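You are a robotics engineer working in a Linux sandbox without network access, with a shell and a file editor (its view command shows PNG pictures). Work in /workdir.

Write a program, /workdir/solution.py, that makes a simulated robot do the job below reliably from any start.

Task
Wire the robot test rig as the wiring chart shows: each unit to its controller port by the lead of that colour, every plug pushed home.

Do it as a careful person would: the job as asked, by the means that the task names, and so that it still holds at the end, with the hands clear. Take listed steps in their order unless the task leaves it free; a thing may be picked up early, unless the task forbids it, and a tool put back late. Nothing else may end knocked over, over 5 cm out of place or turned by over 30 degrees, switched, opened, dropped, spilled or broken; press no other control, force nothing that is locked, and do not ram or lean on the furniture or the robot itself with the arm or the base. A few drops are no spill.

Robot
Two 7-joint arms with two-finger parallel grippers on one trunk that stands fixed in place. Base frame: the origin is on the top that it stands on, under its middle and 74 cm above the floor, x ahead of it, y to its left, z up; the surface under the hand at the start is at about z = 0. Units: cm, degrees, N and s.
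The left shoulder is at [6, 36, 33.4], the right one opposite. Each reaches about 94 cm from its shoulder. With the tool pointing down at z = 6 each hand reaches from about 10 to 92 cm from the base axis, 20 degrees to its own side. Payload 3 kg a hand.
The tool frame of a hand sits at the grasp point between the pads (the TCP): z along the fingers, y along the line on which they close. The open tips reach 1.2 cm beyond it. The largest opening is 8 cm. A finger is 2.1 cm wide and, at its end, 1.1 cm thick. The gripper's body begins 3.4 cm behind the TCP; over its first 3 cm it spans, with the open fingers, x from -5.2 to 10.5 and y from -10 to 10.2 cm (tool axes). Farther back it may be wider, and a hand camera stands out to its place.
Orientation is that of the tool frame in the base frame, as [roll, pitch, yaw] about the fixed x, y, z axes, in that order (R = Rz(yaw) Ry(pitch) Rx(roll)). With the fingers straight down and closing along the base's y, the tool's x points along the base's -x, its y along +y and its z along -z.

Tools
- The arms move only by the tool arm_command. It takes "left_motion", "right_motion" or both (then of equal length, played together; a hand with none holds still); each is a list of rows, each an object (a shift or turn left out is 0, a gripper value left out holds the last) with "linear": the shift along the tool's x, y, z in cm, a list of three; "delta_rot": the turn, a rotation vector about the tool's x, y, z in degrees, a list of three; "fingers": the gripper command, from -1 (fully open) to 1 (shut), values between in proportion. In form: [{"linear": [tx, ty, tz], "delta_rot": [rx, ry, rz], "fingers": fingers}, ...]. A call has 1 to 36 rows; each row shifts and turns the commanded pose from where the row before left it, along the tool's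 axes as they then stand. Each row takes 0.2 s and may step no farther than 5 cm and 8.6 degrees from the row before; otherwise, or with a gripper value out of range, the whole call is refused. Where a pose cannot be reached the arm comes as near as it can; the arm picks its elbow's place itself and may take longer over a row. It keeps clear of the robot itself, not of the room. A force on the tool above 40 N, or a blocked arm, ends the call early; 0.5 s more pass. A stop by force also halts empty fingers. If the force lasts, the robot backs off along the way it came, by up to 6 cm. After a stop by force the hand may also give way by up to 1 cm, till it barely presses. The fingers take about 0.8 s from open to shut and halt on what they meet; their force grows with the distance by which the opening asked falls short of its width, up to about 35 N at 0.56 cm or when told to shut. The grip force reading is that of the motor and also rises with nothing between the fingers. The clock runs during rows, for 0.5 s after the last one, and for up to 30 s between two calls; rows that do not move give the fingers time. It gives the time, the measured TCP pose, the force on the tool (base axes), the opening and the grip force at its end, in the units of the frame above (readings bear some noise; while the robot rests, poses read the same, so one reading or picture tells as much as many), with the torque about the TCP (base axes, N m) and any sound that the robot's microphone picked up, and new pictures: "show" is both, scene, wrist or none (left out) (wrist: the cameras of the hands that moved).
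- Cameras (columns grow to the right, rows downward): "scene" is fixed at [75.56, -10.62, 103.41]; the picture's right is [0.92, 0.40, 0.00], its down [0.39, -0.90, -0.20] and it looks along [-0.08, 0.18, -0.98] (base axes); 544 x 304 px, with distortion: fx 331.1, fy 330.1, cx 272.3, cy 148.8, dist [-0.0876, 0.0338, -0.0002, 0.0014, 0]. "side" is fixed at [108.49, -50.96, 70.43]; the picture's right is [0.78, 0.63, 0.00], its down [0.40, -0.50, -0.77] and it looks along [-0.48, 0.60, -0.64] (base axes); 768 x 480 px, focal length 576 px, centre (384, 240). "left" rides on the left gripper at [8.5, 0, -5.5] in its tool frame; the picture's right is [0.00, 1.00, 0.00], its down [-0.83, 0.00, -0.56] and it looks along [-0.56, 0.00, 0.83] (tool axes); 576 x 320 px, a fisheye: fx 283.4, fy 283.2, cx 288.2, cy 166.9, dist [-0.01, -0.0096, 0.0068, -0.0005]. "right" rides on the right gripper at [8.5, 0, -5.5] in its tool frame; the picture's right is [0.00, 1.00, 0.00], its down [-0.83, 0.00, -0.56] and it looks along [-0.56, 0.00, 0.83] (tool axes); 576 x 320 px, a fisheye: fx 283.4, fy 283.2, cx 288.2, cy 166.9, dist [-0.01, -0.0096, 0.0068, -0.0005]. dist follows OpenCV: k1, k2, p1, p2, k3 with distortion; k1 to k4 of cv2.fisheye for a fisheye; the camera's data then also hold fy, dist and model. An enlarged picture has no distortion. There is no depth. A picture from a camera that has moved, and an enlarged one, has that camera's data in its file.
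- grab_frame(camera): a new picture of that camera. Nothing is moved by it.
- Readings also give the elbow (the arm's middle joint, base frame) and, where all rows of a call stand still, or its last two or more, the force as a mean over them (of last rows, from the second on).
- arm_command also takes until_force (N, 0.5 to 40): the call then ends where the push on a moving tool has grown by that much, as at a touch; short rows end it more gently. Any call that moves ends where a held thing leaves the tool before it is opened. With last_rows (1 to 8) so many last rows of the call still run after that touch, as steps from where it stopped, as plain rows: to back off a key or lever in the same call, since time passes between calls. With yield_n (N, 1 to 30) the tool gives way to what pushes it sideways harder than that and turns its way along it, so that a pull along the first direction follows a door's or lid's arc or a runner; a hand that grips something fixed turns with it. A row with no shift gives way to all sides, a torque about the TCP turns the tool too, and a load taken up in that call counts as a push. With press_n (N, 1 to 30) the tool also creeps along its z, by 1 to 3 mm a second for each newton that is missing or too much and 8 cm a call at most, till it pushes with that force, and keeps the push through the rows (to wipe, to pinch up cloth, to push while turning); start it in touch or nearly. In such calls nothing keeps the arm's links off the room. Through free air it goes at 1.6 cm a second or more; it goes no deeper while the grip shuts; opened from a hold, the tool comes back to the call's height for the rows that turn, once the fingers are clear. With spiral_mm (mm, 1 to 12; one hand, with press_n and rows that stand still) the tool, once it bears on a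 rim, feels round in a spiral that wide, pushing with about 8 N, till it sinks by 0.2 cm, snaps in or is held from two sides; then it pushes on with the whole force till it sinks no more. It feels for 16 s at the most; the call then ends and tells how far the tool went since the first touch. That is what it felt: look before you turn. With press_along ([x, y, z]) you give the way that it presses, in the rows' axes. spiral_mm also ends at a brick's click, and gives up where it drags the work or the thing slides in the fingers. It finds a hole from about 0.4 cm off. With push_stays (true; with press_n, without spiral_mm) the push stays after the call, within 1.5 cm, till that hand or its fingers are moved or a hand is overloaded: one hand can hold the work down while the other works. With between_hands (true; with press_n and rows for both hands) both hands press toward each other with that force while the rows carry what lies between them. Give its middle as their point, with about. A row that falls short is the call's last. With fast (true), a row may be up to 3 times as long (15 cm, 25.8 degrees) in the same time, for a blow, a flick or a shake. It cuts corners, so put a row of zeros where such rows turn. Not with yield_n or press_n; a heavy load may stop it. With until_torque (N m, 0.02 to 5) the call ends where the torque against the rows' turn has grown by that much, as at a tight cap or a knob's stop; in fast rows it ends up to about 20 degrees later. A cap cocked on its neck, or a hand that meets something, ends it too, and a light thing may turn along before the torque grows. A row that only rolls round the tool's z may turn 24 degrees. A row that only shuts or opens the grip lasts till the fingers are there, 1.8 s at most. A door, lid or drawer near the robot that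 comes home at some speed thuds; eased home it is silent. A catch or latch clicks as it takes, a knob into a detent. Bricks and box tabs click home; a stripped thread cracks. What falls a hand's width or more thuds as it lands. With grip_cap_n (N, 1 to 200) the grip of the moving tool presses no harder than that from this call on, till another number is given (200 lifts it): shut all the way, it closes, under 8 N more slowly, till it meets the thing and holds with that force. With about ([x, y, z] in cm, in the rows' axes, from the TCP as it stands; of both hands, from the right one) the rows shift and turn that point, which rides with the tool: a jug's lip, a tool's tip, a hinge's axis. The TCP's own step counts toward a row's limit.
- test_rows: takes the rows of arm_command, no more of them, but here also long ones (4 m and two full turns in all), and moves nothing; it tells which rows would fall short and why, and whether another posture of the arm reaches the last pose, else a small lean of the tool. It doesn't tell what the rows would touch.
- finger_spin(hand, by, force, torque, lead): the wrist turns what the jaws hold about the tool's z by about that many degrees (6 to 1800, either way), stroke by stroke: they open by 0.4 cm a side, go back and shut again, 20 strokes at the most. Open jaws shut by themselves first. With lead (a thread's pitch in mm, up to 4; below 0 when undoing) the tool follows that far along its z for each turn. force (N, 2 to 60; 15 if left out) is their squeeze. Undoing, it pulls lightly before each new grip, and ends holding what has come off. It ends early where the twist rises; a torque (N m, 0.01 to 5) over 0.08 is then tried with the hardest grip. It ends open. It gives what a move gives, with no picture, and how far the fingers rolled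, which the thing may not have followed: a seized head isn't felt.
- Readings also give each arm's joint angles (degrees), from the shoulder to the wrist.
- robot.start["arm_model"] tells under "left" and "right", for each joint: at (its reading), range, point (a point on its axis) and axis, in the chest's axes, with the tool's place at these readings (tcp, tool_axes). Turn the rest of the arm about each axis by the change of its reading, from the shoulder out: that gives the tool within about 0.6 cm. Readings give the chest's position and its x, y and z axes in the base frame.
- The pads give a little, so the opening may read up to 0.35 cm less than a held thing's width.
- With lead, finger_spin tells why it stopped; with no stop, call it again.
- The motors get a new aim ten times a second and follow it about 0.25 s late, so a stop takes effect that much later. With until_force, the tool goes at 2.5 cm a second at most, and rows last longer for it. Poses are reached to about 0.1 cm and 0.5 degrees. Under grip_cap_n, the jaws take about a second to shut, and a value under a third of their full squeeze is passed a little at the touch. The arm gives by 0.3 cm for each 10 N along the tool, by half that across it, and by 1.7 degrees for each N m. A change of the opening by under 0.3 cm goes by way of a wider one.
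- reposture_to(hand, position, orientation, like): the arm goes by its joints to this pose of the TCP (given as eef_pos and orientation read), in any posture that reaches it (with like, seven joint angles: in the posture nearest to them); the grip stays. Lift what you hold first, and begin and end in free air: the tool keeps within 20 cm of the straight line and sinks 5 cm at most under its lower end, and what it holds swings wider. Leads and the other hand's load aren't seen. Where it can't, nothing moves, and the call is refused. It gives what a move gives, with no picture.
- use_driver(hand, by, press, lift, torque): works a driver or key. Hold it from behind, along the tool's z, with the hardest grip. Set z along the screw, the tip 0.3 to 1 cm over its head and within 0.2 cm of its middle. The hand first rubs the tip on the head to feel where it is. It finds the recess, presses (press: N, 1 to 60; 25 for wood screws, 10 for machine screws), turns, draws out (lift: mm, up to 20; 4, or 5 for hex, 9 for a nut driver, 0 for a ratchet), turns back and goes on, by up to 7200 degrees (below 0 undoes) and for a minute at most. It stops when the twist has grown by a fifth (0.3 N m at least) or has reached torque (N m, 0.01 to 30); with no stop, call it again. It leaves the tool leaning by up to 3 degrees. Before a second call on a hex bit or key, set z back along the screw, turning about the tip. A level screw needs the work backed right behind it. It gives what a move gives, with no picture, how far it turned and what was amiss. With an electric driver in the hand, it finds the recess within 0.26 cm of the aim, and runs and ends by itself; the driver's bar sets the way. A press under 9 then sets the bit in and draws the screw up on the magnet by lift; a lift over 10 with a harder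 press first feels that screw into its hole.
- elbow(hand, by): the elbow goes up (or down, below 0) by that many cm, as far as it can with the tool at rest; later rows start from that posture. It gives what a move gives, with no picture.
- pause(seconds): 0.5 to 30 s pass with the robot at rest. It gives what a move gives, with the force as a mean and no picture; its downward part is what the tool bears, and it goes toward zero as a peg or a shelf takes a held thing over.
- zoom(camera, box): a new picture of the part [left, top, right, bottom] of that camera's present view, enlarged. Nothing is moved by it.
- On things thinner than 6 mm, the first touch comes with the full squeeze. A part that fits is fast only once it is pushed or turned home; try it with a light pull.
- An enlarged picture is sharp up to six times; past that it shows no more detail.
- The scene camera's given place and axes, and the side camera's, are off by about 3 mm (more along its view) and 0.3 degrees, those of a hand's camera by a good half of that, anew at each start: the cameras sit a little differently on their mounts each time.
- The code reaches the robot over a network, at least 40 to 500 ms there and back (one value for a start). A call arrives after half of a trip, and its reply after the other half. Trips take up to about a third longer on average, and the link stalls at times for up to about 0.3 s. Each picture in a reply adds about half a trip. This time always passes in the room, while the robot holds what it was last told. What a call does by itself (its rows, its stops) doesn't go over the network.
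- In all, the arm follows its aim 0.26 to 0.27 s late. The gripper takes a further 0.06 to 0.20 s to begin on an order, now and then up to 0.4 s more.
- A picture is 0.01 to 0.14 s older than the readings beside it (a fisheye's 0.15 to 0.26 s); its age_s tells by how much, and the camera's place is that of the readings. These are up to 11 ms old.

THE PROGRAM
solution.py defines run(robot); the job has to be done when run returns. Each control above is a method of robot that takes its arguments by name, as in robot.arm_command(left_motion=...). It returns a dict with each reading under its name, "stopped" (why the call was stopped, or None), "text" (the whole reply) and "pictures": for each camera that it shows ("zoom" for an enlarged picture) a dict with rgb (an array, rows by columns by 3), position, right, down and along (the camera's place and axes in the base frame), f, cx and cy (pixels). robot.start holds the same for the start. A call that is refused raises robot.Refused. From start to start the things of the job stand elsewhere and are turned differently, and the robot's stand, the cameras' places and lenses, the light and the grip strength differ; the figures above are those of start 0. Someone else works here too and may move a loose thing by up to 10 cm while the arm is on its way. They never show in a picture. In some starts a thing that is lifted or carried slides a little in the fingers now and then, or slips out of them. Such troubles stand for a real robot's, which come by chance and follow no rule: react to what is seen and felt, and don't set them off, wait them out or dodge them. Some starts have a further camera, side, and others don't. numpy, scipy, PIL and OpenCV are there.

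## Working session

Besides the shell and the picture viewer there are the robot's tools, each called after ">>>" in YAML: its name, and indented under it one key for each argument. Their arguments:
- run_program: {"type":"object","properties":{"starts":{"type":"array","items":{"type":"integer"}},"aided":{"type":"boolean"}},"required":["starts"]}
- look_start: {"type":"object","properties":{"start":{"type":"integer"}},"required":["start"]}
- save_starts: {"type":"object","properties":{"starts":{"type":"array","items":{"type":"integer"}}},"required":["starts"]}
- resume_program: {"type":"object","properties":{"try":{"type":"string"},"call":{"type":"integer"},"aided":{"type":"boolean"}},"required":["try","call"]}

Start 0 reads:
time_s: 0.0
left_eef_pos: [54.44, 18.0, 29.02]
left_orientation: [-180.0, 0.0, 180.0]
left_force: [0.2, 0.4, -0.4]
left_wrist_torque: [0.01, -0.02, 0.01]
left_width: 7.96
left_finger_force: 0.0
left_joint angles: [-11.8, -3.0, 31.9, 128.1, 2.0, 54.5, 18.9]
left_elbow: [12.43, 32.83, 65.19]
right_eef_pos: [50.9, -25.86, 30.84]
right_orientation: [-180.0, 0.0, 180.0]
right_force: [-0.2, 0.6, 0.0]
right_wrist_torque: [0.01, -0.02, 0.0]
right_width: 8.01
right_finger_force: 0.0
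right_joint angles: [6.8, -13.4, 5.7, 137.2, 1.6, 56.2, 11.5]
right_elbow: [6.41, -35.22, 66.01]
chest position: [0.0, 0.01, 33.41]
chest axes: [[1.0, 0.0, 0.0], [0.0, 1.0, 0.0], [0.0, 0.0, 1.0]]
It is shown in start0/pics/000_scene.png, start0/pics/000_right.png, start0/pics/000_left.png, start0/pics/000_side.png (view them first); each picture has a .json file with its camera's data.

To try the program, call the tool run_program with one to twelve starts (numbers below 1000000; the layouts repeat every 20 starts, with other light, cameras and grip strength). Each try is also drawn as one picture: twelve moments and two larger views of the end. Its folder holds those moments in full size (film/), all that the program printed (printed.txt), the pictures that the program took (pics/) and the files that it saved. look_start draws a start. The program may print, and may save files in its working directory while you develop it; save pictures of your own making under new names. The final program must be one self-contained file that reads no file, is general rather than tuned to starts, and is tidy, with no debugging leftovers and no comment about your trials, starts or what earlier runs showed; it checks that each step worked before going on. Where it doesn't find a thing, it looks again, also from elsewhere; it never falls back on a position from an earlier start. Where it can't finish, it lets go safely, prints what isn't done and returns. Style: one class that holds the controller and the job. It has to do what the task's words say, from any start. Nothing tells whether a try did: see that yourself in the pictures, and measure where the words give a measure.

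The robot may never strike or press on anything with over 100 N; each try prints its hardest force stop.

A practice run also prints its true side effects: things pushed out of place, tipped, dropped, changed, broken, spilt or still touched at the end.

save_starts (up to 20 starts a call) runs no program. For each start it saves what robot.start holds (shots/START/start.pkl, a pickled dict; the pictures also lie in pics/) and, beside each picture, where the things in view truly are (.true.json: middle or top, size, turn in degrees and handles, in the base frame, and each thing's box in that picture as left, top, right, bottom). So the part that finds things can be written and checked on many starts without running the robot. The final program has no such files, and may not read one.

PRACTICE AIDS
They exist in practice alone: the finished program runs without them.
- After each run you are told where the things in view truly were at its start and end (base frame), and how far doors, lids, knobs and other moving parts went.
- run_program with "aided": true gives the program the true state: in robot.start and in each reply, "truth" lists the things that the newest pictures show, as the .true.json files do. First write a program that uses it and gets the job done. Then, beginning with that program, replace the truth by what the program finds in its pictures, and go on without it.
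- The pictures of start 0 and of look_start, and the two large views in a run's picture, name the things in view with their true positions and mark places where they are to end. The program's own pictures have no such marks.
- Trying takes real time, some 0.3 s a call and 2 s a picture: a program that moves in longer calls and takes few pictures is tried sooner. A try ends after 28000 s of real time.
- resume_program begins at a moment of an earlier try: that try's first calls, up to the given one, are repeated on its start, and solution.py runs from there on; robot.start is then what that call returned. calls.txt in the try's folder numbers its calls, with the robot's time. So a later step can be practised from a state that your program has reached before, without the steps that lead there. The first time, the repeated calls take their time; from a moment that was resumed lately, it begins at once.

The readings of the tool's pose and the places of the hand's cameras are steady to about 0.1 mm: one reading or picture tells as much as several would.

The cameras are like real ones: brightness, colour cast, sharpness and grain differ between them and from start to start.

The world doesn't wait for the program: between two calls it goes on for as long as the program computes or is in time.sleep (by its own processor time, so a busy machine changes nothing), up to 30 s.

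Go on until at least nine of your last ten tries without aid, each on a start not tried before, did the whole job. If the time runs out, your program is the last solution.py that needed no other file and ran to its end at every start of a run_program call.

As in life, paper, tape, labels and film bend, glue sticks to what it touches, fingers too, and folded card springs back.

```bash
cd /workdir; ls -laR . | head -50; cat start0/pics/*.json; nproc; free -g; python3 -c "import cv2, numpy, scipy; print(cv2.__version__, numpy.__version__, scipy.__version__)"
```

```text
.:
total 16
drwxr-xr-x  4 agent agent 4096 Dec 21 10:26 .
drwxr-xr-x 22 root  root  4096 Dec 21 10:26 ..
drwxr-xr-x  2 agent agent 4096 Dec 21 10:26 pics
drwxr-xr-x  3 agent agent 4096 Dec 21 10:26 start0

./pics:
total 8
drwxr-xr-x 2 agent agent 4096 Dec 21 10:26 .
drwxr-xr-x 4 agent agent 4096 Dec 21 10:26 ..

./start0:
total 12
drwxr-xr-x 3 agent agent 4096 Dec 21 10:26 .
drwxr-xr-x 4 agent agent 4096 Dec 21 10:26 ..
drwxr-xr-x 2 agent agent 4096 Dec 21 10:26 pics

./start0/pics:
total 1356
drwxr-xr-x 2 agent agent   4096 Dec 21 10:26 .
drwxr-xr-x 3 agent agent   4096 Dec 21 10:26 ..
-rw-r--r-- 1 agent agent    267 Jan  1  1970 000_left.json
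-rw-r--r-- 1 agent agent 260353 Jan  1  1970 000_left.png
-rw-r--r-- 1 agent agent    270 Jan  1  1970 000_right.json
-rw-r--r-- 1 agent agent 266539 Jan  1  1970 000_right.png
-rw-r--r-- 1 agent agent    275 Jan  1  1970 000_scene.json
-rw-r--r-- 1 agent agent 256114 Jan  1  1970 000_scene.png
-rw-r--r-- 1 agent agent    195 Jan  1  1970 000_side.json
-rw-r--r-- 1 agent agent 570216 Jan  1  1970 000_side.png
{"position": [45.9, 18.06, 34.44], "right": [-0.0003, 1.0, 0.0003], "down": [0.8265, 0.0001, 0.5628], "along": [0.5628, 0.0004, -0.8265], "f": 283.4, "cx": 288.2, "cy": 166.9, "fy": 283.2, "dist": [-0.01, -0.0096, 0.0068, -0.0005], "model": "fisheye", "age_s": 0.199}{"position": [42.42, -25.97, 36.29], "right": [-0.0004, 1.0, -0.0001], "down": [0.8265, 0.0004, 0.5629], "along": [0.5629, 0.0002, -0.8265], "f": 283.4, "cx": 288.2, "cy": 166.9, "fy": 283.2, "dist": [-0.01, -0.0096, 0.0068, -0.0005], "model": "fisheye", "age_s": 0.221}{"position": [75.56, -10.62, 103.41], "right": [0.9167, 0.3995, 0.0], "down": [0.3916, -0.8985, -0.1982], "along": [-0.0792, 0.1817, -0.9802], "f": 331.1, "cx": 272.3, "cy": 148.8, "fy": 330.1, "dist": [-0.0876, 0.0338, -0.0002, 0.0014, 0], "model": "radial", "age_s": 0.076}{"position": [108.49, -50.96, 70.43], "right": [0.7784, 0.6278, 0.0], "down": [0.4011, -0.4973, -0.7693], "along": [-0.483, 0.5988, -0.6389], "f": 576.4, "cx": 384.0, "cy": 240.0, "age_s": 0.054}2
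               total        used        free      shared  buff/cache   available
Mem:               3           0           3           0           0           3
Swap:              0           0           0
4.12.0 2.3.5 1.16.1
```

View /workdir/start0/pics/000_scene.png

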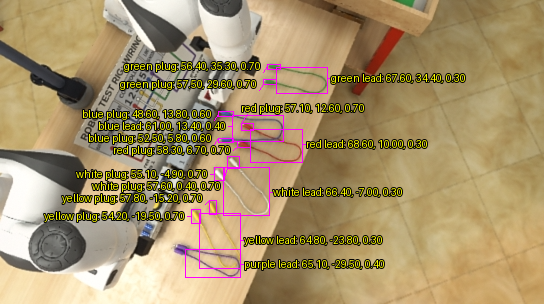

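View /workdir/start0/pics/000_side.png

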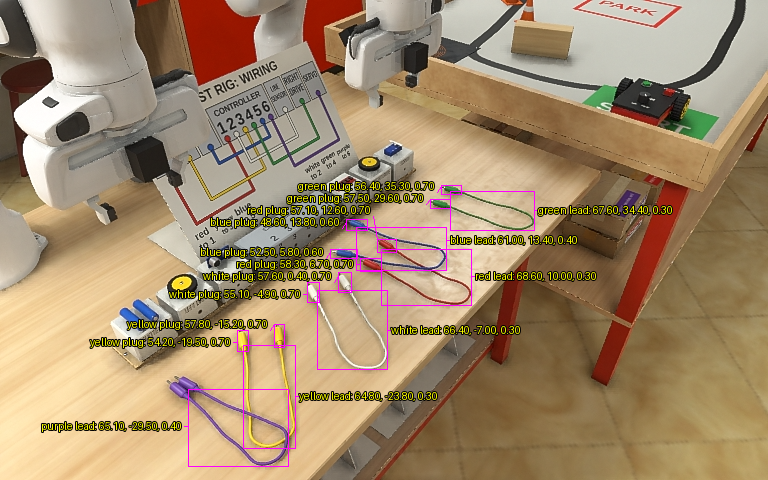

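View /workdir/start0/pics/000_left.png

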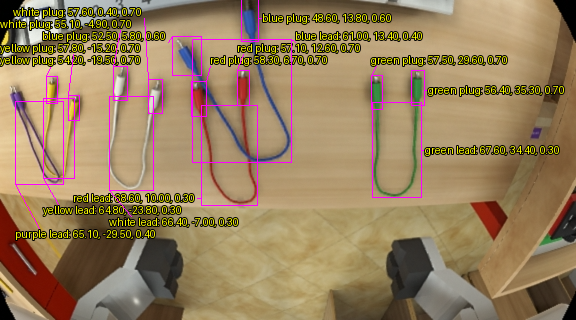

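View /workdir/start0/pics/000_right.png

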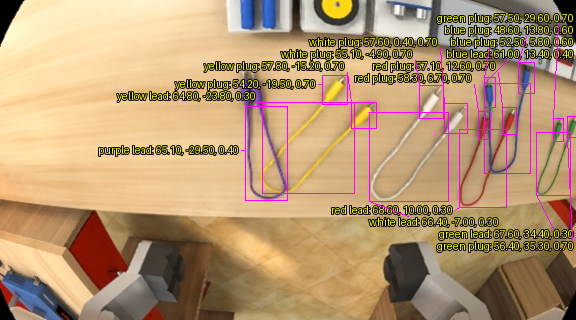

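>>> save_starts:
  starts: [0,1,2,3,4,5,6,7,8,9,10,11,12,13,14,15,16,17,18,19]

```text
shots/0: start.pkl, pics/000_scene.true.json, pics/000_right.true.json, pics/000_left.true.json, pics/000_side.true.json
shots/1: start.pkl, pics/000_scene.true.json, pics/000_right.true.json, pics/000_left.true.json, pics/000_side.true.json
shots/2: start.pkl, pics/000_scene.true.json, pics/000_right.true.json, pics/000_left.true.json, pics/000_side.true.json
shots/3: start.pkl, pics/000_scene.true.json, pics/000_right.true.json, pics/000_left.true.json, pics/000_side.true.json
shots/4: start.pkl, pics/000_scene.true.json, pics/000_right.true.json, pics/000_left.true.json, pics/000_side.true.json
shots/5: start.pkl, pics/000_scene.true.json, pics/000_right.true.json, pics/000_left.true.json, pics/000_side.true.json
shots/6: start.pkl, pics/000_scene.true.json, pics/000_right.true.json, pics/000_left.true.json, pics/000_side.true.json
shots/7: start.pkl, pics/000_scene.true.json, pics/000_right.true.json, pics/000_left.true.json, pics/000_side.true.json
shots/8: start.pkl, pics/000_scene.true.json, pics/000_right.true.json, pics/000_left.true.json, pics/000_side.true.json
shots/9: start.pkl, pics/000_scene.true.json, pics/000_right.true.json, pics/000_left.true.json, pics/000_side.true.json
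shots/10: start.pkl, pics/000_scene.true.json, pics/000_right.true.json, pics/000_left.true.json, pics/000_side.true.json
shots/11: start.pkl, pics/000_scene.true.json, pics/000_right.true.json, pics/000_left.true.json, pics/000_side.true.json
shots/12: start.pkl, pics/000_scene.true.json, pics/000_right.true.json, pics/000_left.true.json, pics/000_side.true.json
shots/13: start.pkl, pics/000_scene.true.json, pics/000_right.true.json, pics/000_left.true.json, pics/000_side.true.json
shots/14: start.pkl, pics/000_scene.true.json, pics/000_right.true.json, pics/000_left.true.json, pics/000_side.true.json
shots/15: start.pkl, pics/000_scene.true.json, pics/000_right.true.json, pics/000_left.true.json, pics/000_side.true.json
shots/16: start.pkl, pics/000_scene.true.json, pics/000_right.true.json, pics/000_left.true.json, pics/000_side.true.json
shots/17: start.pkl, pics/000_scene.true.json, pics/000_right.true.json, pics/000_left.true.json, pics/000_side.true.json
shots/18: start.pkl, pics/000_scene.true.json, pics/000_right.true.json, pics/000_left.true.json, pics/000_side.true.json
shots/19: start.pkl, pics/000_scene.true.json, pics/000_right.true.json, pics/000_left.true.json, pics/000_side.true.json
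```

```bash
cd /workdir; ls shots/0 shots/0/pics; cat shots/0/pics/000_scene.true.json; echo; cat shots/0/pics/000_side.true.json; python3 -c "
import pickle
d=pickle.load(open('shots/0/start.pkl','rb'))
for k,v in d.items():
    if k!='pictures': print(k,repr(v)[:3000])
for k,v in d['pictures'].items(): print(k,{a:(b if a!='rgb' else b.shape) for a,b in v.items()})
"
```

```text
shots/0:
pics
start.pkl

shots/0/pics:
000_left.json
000_left.png
000_left.true.json
000_right.json
000_right.png
000_right.true.json
000_scene.json
000_scene.png
000_scene.true.json
000_side.json
000_side.png
000_side.true.json
{"time_s": 0.0, "things": [{"name": "red lead", "centre": [68.6, 10.0, 0.3], "corners": [[75.4, 12.7, 0.2], [59.2, 12.5, 0.7], [60.4, 6.8, 0.7], [75.6, 8.7, 0.2]], "top_z": 0.7, "box": [250, 129, 302, 162]}, {"name": "red plug", "centre": [58.3, 6.7, 0.7], "size": [1.3, 1.3, 4.6], "yaw": 94.0, "tilt": 90, "foot_top_z": [0.0, 1.3], "box": [237, 141, 250, 147]}, {"name": "red plug", "centre": [57.1, 12.6, 0.7], "size": [1.3, 1.3, 4.6], "yaw": 87.0, "tilt": 90, "foot_top_z": [0.0, 1.3], "box": [241, 123, 253, 130]}, {"name": "yellow lead", "centre": [64.8, -23.8, 0.3], "corners": [[59.4, -16.4, 0.7], [56.0, -20.6, 0.7], [69.2, -29.6, 0.2], [71.6, -25.8, 0.2]], "top_z": 0.7, "box": [199, 213, 240, 268]}, {"name": "yellow plug", "centre": [54.2, -19.5, 0.7], "size": [1.3, 1.3, 4.6], "yaw": 58.0, "tilt": 90, "foot_top_z": [0.0, 1.3], "box": [191, 209, 200, 223]}, {"name": "yellow plug", "centre": [57.8, -15.2, 0.7], "size": [1.3, 1.3, 4.6], "yaw": 53.0, "tilt": 90, "foot_top_z": [0.0, 1.3], "box": [209, 200, 216, 214]}, {"name": "blue lead", "centre": [61.0, 13.4, 0.4], "corners": [[66.0, 18.2, 0.3], [50.9, 14.1, 0.6], [54.6, 6.7, 0.6], [67.8, 13.3, 0.6]], "top_z": 0.6, "box":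 [232, 115, 283, 141]}, {"name": "blue plug", "centre": [52.5, 5.8, 0.6], "size": [1.3, 1.3, 5.0], "yaw": 114.0, "tilt": 90, "foot_top_z": [-0.1, 1.4], "box": [218, 138, 233, 142]}, {"name": "blue plug", "centre": [48.6, 13.8, 0.6], "size": [1.3, 1.3, 5.0], "yaw": 97.0, "tilt": 90, "foot_top_z": [-0.1, 1.4], "box": [218, 111, 233, 116]}, {"name": "white lead", "centre": [66.4, -7.0, 0.3], "corners": [[59.7, -0.6, 0.7], [57.2, -5.8, 0.7], [71.0, -11.7, 0.2], [73.5, -7.9, 0.2]], "top_z": 0.7, "box": [223, 167, 269, 215]}, {"name": "white plug", "centre": [55.1, -4.9, 0.7], "size": [1.3, 1.3, 5.0], "yaw": 65.0, "tilt": 90, "foot_top_z": [0.0, 1.3], "box": [214, 167, 224, 180]}, {"name": "white plug", "centre": [57.6, 0.4, 0.7], "size": [1.3, 1.3, 5.0], "yaw": 65.0, "tilt": 90, "foot_top_z": [0.0, 1.3], "box": [227, 156, 239, 168]}, {"name": "green lead", "centre": [67.6, 34.4, 0.3], "corners": [[73.9, 37.8, 0.2], [58.4, 35.6, 0.7], [59.5, 29.9, 0.7], [74.2, 33.3, 0.2]], "top_z": 0.7, "box": [276, 67, 327, 93]}, {"name": "green plug", "centre": [57.5, 29.6, 0.7], "size": [1.3, 1.3, 4.6], "yaw": 101.0, "tilt": 90, "foot_top_z": [0.0, 1.3], "box": [263, 79, 276, 84]}, {"name": "green plug", "centre": [56.4, 35.3, 0.7], "size": [1.3, 1.3, 4.6], "yaw": 101.0, "tilt": 90, "foot_top_z": [0.0, 1.3], "box": [267, 64, 280, 69]}, {"name": "purple lead", "centre": [65.1, -29.5, 0.4], "corners": [[71.9, -26.8, 0.6], [56.5, -29.5, 0.6], [56.3, -31.2, 0.6], [72.3, -30.8, 0.2]], "top_z": 0.7, "box": [185, 249, 240, 277]}]}
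{"time_s": 0.0, "things": [{"name": "red lead", "centre": [68.6, 10.0, 0.3], "corners": [[75.4, 12.7, 0.2], [59.2, 12.5, 0.7], [60.4, 6.8, 0.7], [75.6, 8.7, 0.2]], "top_z": 0.7, "box": [381, 249, 471, 305]}, {"name": "red plug", "centre": [58.3, 6.7, 0.7], "size": [1.3, 1.3, 4.6], "yaw": 94.0, "tilt": 90, "foot_top_z": [0.0, 1.3], "box": [360, 258, 381, 271]}, {"name": "red plug", "centre": [57.1, 12.6, 0.7], "size": [1.3, 1.3, 4.6], "yaw": 87.0, "tilt": 90, "foot_top_z": [0.0, 1.3], "box": [377, 239, 396, 252]}, {"name": "yellow lead", "centre": [64.8, -23.8, 0.3], "corners": [[59.4, -16.4, 0.7], [56.0, -20.6, 0.7], [69.2, -29.6, 0.2], [71.6, -25.8, 0.2]], "top_z": 0.7, "box": [243, 345, 295, 448]}, {"name": "yellow plug", "centre": [54.2, -19.5, 0.7], "size": [1.3, 1.3, 4.6], "yaw": 58.0, "tilt": 90, "foot_top_z": [0.0, 1.3], "box": [237, 330, 248, 351]}, {"name": "yellow plug", "centre": [57.8, -15.2, 0.7], "size": [1.3, 1.3, 4.6], "yaw": 53.0, "tilt": 90, "foot_top_z": [0.0, 1.3], "box": [274, 324, 284, 347]}, {"name": "blue lead", "centre": [61.0, 13.4, 0.4], "corners": [[66.0, 18.2, 0.3], [50.9, 14.1, 0.6], [54.6, 6.7, 0.6], [67.8, 13.3, 0.6]], "top_z": 0.6, "box": [356, 227, 446, 270]}, {"name": "blue plug", "centre": [52.5, 5.8, 0.6], "size": [1.3, 1.3, 5.0], "yaw": 114.0, "tilt": 90, "foot_top_z": [-0.1, 1.4], "box": [330, 249, 357, 258]}, {"name": "blue plug", "centre": [48.6, 13.8, 0.6], "size": [1.3, 1.3, 5.0], "yaw": 97.0, "tilt": 90, "foot_top_z": [-0.1, 1.4], "box": [346, 219, 367, 230]}, {"name": "white lead", "centre": [66.4, -7.0, 0.3], "corners": [[59.7, -0.6, 0.7], [57.2, -5.8, 0.7], [71.0, -11.7, 0.2], [73.5, -7.9, 0.2]], "top_z": 0.7, "box": [317, 290, 387, 369]}, {"name": "white plug", "centre": [55.1, -4.9, 0.7], "size": [1.3, 1.3, 5.0], "yaw": 65.0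, "tilt": 90, "foot_top_z": [0.0, 1.3], "box": [307, 282, 319, 302]}, {"name": "white plug", "centre": [57.6, 0.4, 0.7], "size": [1.3, 1.3, 5.0], "yaw": 65.0, "tilt": 90, "foot_top_z": [0.0, 1.3], "box": [338, 272, 351, 292]}, {"name": "green lead", "centre": [67.6, 34.4, 0.3], "corners": [[73.9, 37.8, 0.2], [58.4, 35.6, 0.7], [59.5, 29.9, 0.7], [74.2, 33.3, 0.2]], "top_z": 0.7, "box": [450, 191, 534, 230]}, {"name": "green plug", "centre": [57.5, 29.6, 0.7], "size": [1.3, 1.3, 4.6], "yaw": 101.0, "tilt": 90, "foot_top_z": [0.0, 1.3], "box": [430, 199, 450, 208]}, {"name": "green plug", "centre": [56.4, 35.3, 0.7], "size": [1.3, 1.3, 4.6], "yaw": 101.0, "tilt": 90, "foot_top_z": [0.0, 1.3], "box": [441, 185, 461, 194]}, {"name": "purple lead", "centre": [65.1, -29.5, 0.4], "corners": [[71.9, -26.8, 0.6], [56.5, -29.5, 0.6], [56.3, -31.2, 0.6], [72.3, -30.8, 0.2]], "top_z": 0.7, "box": [188, 389, 288, 466]}]}stopped None
text 'time_s: 0.0\nleft_eef_pos: [54.44, 18.0, 29.02]\nleft_orientation: [-180.0, 0.0, 180.0]\nleft_force: [0.2, 0.4, -0.4]\nleft_wrist_torque: [0.01, -0.02, 0.01]\nleft_width: 7.96\nleft_finger_force: 0.0\nleft_joint angles: [-11.8, -3.0, 31.9, 128.1, 2.0, 54.5, 18.9]\nleft_elbow: [12.43, 32.83, 65.19]\nright_eef_pos: [50.9, -25.86, 30.84]\nright_orientation: [-180.0, 0.0, 180.0]\nright_force: [-0.2, 0.6, 0.0]\nright_wrist_torque: [0.01, -0.02, 0.0]\nright_width: 8.01\nright_finger_force: 0.0\nright_joint angles: [6.8, -13.4, 5.7, 137.2, 1.6, 56.2, 11.5]\nright_elbow: [6.41, -35.22, 66.01]\nchest position: [0.0, 0.01, 33.41]\nchest axes: [[1.0, 0.0, 0.0], [0.0, 1.0, 0.0], [0.0, 0.0, 1.0]]'
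time_s 0.0
left_eef_pos [54.44, 18.0, 29.02]
left_orientation [-180.0, 0.0, 180.0]
left_force [0.2, 0.4, -0.4]
left_wrist_torque [0.01, -0.02, 0.01]
left_width 7.96
left_finger_force 0.0
left_joint angles [-11.8, -3.0, 31.9, 128.1, 2.0, 54.5, 18.9]
left_elbow [12.43, 32.83, 65.19]
right_eef_pos [50.9, -25.86, 30.84]
right_orientation [-180.0, 0.0, 180.0]
right_force [-0.2, 0.6, 0.0]
right_wrist_torque [0.01, -0.02, 0.0]
right_width 8.01
right_finger_force 0.0
right_joint angles [6.8, -13.4, 5.7, 137.2, 1.6, 56.2, 11.5]
right_elbow [6.41, -35.22, 66.01]
chest position [0.0, 0.01, 33.41]
chest axes [[1.0, 0.0, 0.0], [0.0, 1.0, 0.0], [0.0, 0.0, 1.0]]
arm_model {'left': {'at': [-11.84, -3.04, 31.94, 128.13, 1.98, 54.47, 18.92], 'range': [[-164.0, 164.0], [-99.0, 99.0], [-164.0, 164.0], [6.0, 174.0], [-164.0, 164.0], [-33.0, 179.0], [-209.0, 119.0]], 'point': [[6.0, 36.0, 0.0], [6.0, 36.0, 0.0], [4.36, 35.66, 31.56], [12.1, 32.82, 31.93], [46.1, 20.86, 16.33], [46.1, 20.86, 16.33], [54.42, 18.01, 5.63]], 'axis': [[0.0, 0.0, -1.0], [-0.2051, 0.9787, 0.0], [0.052, 0.0109, -0.9986], [0.343, 0.9389, 0.0281], [-0.7699, 0.2639, 0.5811], [0.3243, 0.946, 0.0], [0.0, 0.0, 1.0]], 'slides': [False, False, False, False, False, False, False], 'tcp': [54.42, 18.01, -4.37], 'tool_axes': [[-1.0, 0.0, 0.0], [0.0, 1.0, 0.0], [0.0, 0.0, -1.0]]}, 'right': {'at': [6.8, -13.43, 5.74, 137.16, 1.6, 56.22, 11.49], 'range': [[-164.0, 164.0], [-99.0, 99.0], [-164.0, 164.0], [6.0, 174.0], [-164.0, 164.0], [-33.0, 179.0], [-209.0, 119.0]], 'point': [[6.0, -36.0, 0.0], [6.0, -36.0, 0.0], [-1.29, -36.87, 30.74], [6.54, -35.1, 32.65], [42.27, -27.61, 18.15], [42.27, -27.61, 18.15], [50.89, -25.86, 7.45]], 'axis': [[0.0, 0.0, 1.0], [-0.1184, 0.993, 0.0], [-0.2306, -0.0275, 0.9727], [-0.2143, 0.9765, -0.0232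], [0.8145, 0.1655, -0.556], [-0.1992, 0.98, 0.0], [0.0, 0.0, -1.0]], 'slides': [False, False, False, False, False, False, False], 'tcp': [50.89, -25.86, -2.55], 'tool_axes': [[-1.0, 0.0, 0.0], [0.0, 1.0, 0.0], [0.0, 0.0, -1.0]]}}
scene {'position': array([ 75.56, -10.62, 103.41]), 'right': array([0.9167, 0.3995, 0.    ]), 'down': array([ 0.3916, -0.8985, -0.1982]), 'along': array([-0.0792,  0.1817, -0.9802]), 'f': 331.1, 'cx': 272.3, 'cy': 148.8, 'fy': 330.1, 'dist': array([-0.0876,  0.0338, -0.0002,  0.0014,  0.    ]), 'model': 'radial', 'age_s': 0.076, 'rgb': (304, 544, 3)}
right {'position': array([ 42.42, -25.97,  36.29]), 'right': array([-4.e-04,  1.e+00, -1.e-04]), 'down': array([8.265e-01, 4.000e-04, 5.629e-01]), 'along': array([ 5.629e-01,  2.000e-04, -8.265e-01]), 'f': 283.4, 'cx': 288.2, 'cy': 166.9, 'fy': 283.2, 'dist': array([-0.01  , -0.0096,  0.0068, -0.0005]), 'model': 'fisheye', 'age_s': 0.221, 'rgb': (320, 576, 3)}
left {'position': array([45.9 , 18.06, 34.44]), 'right': array([-3.e-04,  1.e+00,  3.e-04]), 'down': array([8.265e-01, 1.000e-04, 5.628e-01]), 'along': array([ 5.628e-01,  4.000e-04, -8.265e-01]), 'f': 283.4, 'cx': 288.2, 'cy': 166.9, 'fy': 283.2, 'dist': array([-0.01  , -0.0096,  0.0068, -0.0005]), 'model': 'fisheye', 'age_s': 0.199, 'rgb': (320, 576, 3)}
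side {'position': array([108.49, -50.96,  70.43]), 'right': array([0.7784, 0.6278, 0.    ]), 'down': array([ 0.4011, -0.4973, -0.7693]), 'along': array([-0.483 ,  0.5988, -0.6389]), 'f': 576.4, 'cx': 384.0, 'cy': 240.0, 'age_s': 0.054, 'rgb': (480, 768, 3)}
```

```bash
cd /workdir; mkdir -p tmp; cat > tmp/mont.py <<'E'
import pickle, numpy as np, cv2
for cam,cols in (('scene',3),('side',2),('left',3),('right',3)):
    ims=[]
    for s in range(20):
        d=pickle.load(open(f'shots/{s}/start.pkl','rb'))
        if cam in d['pictures']:
            im=d['pictures'][cam]['rgb'][:,:,::-1].copy()
            cv2.putText(im,str(s),(5,25),0,0.8,(255,0,255),2)
            ims.append(im)
    print(cam,len(ims),set(i.shape for i in ims))
    n=12 if cols==3 else 6
    for k in range(0,len(ims),n):
        sub=ims[k:k+n]
        H=max(i.shape[0] for i in sub);W=max(i.shape[1] for i in sub)
        rows=(len(sub)+cols-1)//cols
        M=np.zeros((rows*H,cols*W,3),np.uint8)
        for j,i in enumerate(sub): M[(j//cols)*H:(j//cols)*H+i.shape[0],(j%cols)*W:(j%cols)*W+i.shape[1]]=i
        cv2.imwrite(f'tmp/m_{cam}_{k//n}.jpg',M,[1,92])
for s in range(20):
    d=pickle.load(open(f'shots/{s}/start.pkl','rb'))
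    p=d['pictures']
    print(s,d['left_eef_pos'],d['right_eef_pos'],d['chest position'],p['scene']['position'],p['scene']['f'],p['left']['f'],p['left']['cx'],p['left']['cy'],p['left']['model'],p.get('side',{}).get('position'))
E
python3 tmp/mont.py
```

```text
scene 20 {(304, 544, 3)}
side 20 {(480, 768, 3)}
left 20 {(320, 576, 3)}
right 20 {(320, 576, 3)}
0 [54.44, 18.0, 29.02] [50.9, -25.86, 30.84] [0.0, 0.01, 33.41] [ 75.56 -10.62 103.41] 331.1 283.4 288.2 166.9 fisheye [108.49 -50.96  70.43]
1 [60.41, 24.78, 30.45] [50.5, -31.08, 31.39] [0.01, -0.0, 33.42] [88.72 72.86 38.02] 384.0 283.4 288.2 166.9 fisheye [10.29 11.26 89.38]
2 [58.4, 25.25, 36.34] [56.78, -18.92, 29.17] [0.0, -0.0, 33.42] [ 81.56  -0.69 100.04] 353.8 283.4 288.2 166.9 fisheye [128.66  78.93  77.76]
3 [52.76, 26.42, 29.37] [64.85, -16.96, 34.7] [-0.01, -0.0, 33.41] [105.58  74.26  45.39] 379.3 283.4 288.2 166.9 fisheye [139.05 119.77 101.21]
4 [62.55, 30.15, 36.25] [49.79, -20.93, 29.54] [0.01, -0.01, 33.4] [114.86  65.74  35.05] 377.3 283.4 288.2 166.9 fisheye [101.81 -66.68 110.88]
5 [61.71, 22.04, 31.36] [61.6, -25.92, 29.58] [0.01, -0.01, 33.38] [102.4   51.69  66.44] 368.3 283.4 288.2 166.9 fisheye [ 70.21   4.94 102.68]
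6 [62.39, 20.31, 37.1] [60.0, -29.51, 31.8] [-0.0, -0.0, 33.41] [ 85.46  -1.65 102.3 ] 341.5 283.4 288.2 166.9 fisheye [117.31  48.98  63.36]
7 [53.08, 29.85, 36.6] [60.77, -26.3, 32.18] [0.0, 0.01, 33.41] [65.27 78.64 53.61] 384.0 283.4 288.2 166.9 fisheye [ -3.22 -21.28  81.51]
8 [56.09, 20.51, 33.58] [53.99, -22.22, 30.0] [0.01, 0.01, 33.41] [93.97 57.57 71.5 ] 379.9 283.4 288.2 166.9 fisheye [ 77.98 -10.95 106.16]
9 [43.4, 40.06, 37.29] [67.69, -13.51, 30.42] [0.0, -0.0, 33.4] [111.92  75.29  62.09] 377.7 283.4 288.2 166.9 fisheye [107.23 151.42  99.41]
10 [48.76, 45.88, 35.72] [61.98, 2.6, 30.43] [-0.02, 0.01, 33.39] [100.22  74.39  66.75] 365.1 283.4 288.2 166.9 fisheye [136.51 125.31 108.61]
11 [54.62, 17.52, 29.03] [63.21, -23.89, 35.9] [-0.01, -0.0, 33.41] [ 33.45 -61.13  78.05] 338.1 283.4 288.2 166.9 fisheye [ 92.42 -80.54 102.07]
12 [61.17, 29.05, 36.73] [48.36, -27.77, 27.44] [-0.02, -0.0, 33.41] [86.25  1.63 97.05] 318.4 283.4 288.2 166.9 fisheye [ 2.21 17.4  83.79]
13 [46.27, 23.81, 33.83] [49.42, -26.44, 35.07] [0.01, -0.0, 33.4] [ 77.81 -12.85 104.1 ] 343.8 283.4 288.2 166.9 fisheye [110.96  50.97  70.12]
14 [62.08, 29.48, 28.4] [62.09, -20.19, 32.54] [0.0, 0.02, 33.4] [103.33  54.64  68.92] 358.8 283.4 288.2 166.9 fisheye [ 68.92 -66.08  68.92]
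15 [46.2, 25.85, 33.52] [53.49, -16.05, 28.36] [0.01, 0.01, 33.4] [81.85 70.64 64.26] 348.1 283.4 288.2 166.9 fisheye [107.01 129.32 103.62]
16 [50.53, 38.31, 31.45] [58.65, -13.14, 35.5] [-0.01, 0.0, 33.4] [95.19  3.45 98.87] 357.6 283.4 288.2 166.9 fisheye [130.28 -50.1   98.21]
17 [61.28, 24.47, 27.12] [59.55, -24.79, 33.74] [-0.0, 0.01, 33.39] [125.93 -55.69 109.74] 384.0 283.4 288.2 166.9 fisheye [ 78.79   7.15 104.41]
18 [60.52, 33.23, 36.19] [66.41, -20.46, 27.87] [0.01, -0.01, 33.41] [ 84.14  26.35 101.45] 277.6 283.4 288.2 166.9 fisheye [122.14  81.45  91.18]
19 [43.52, 39.42, 34.18] [53.52, -1.44, 35.05] [0.01, 0.0, 33.4] [ 75.86 -62.02  45.47] 377.6 283.4 288.2 166.9 fisheye [99.51 69.36 76.93]
```

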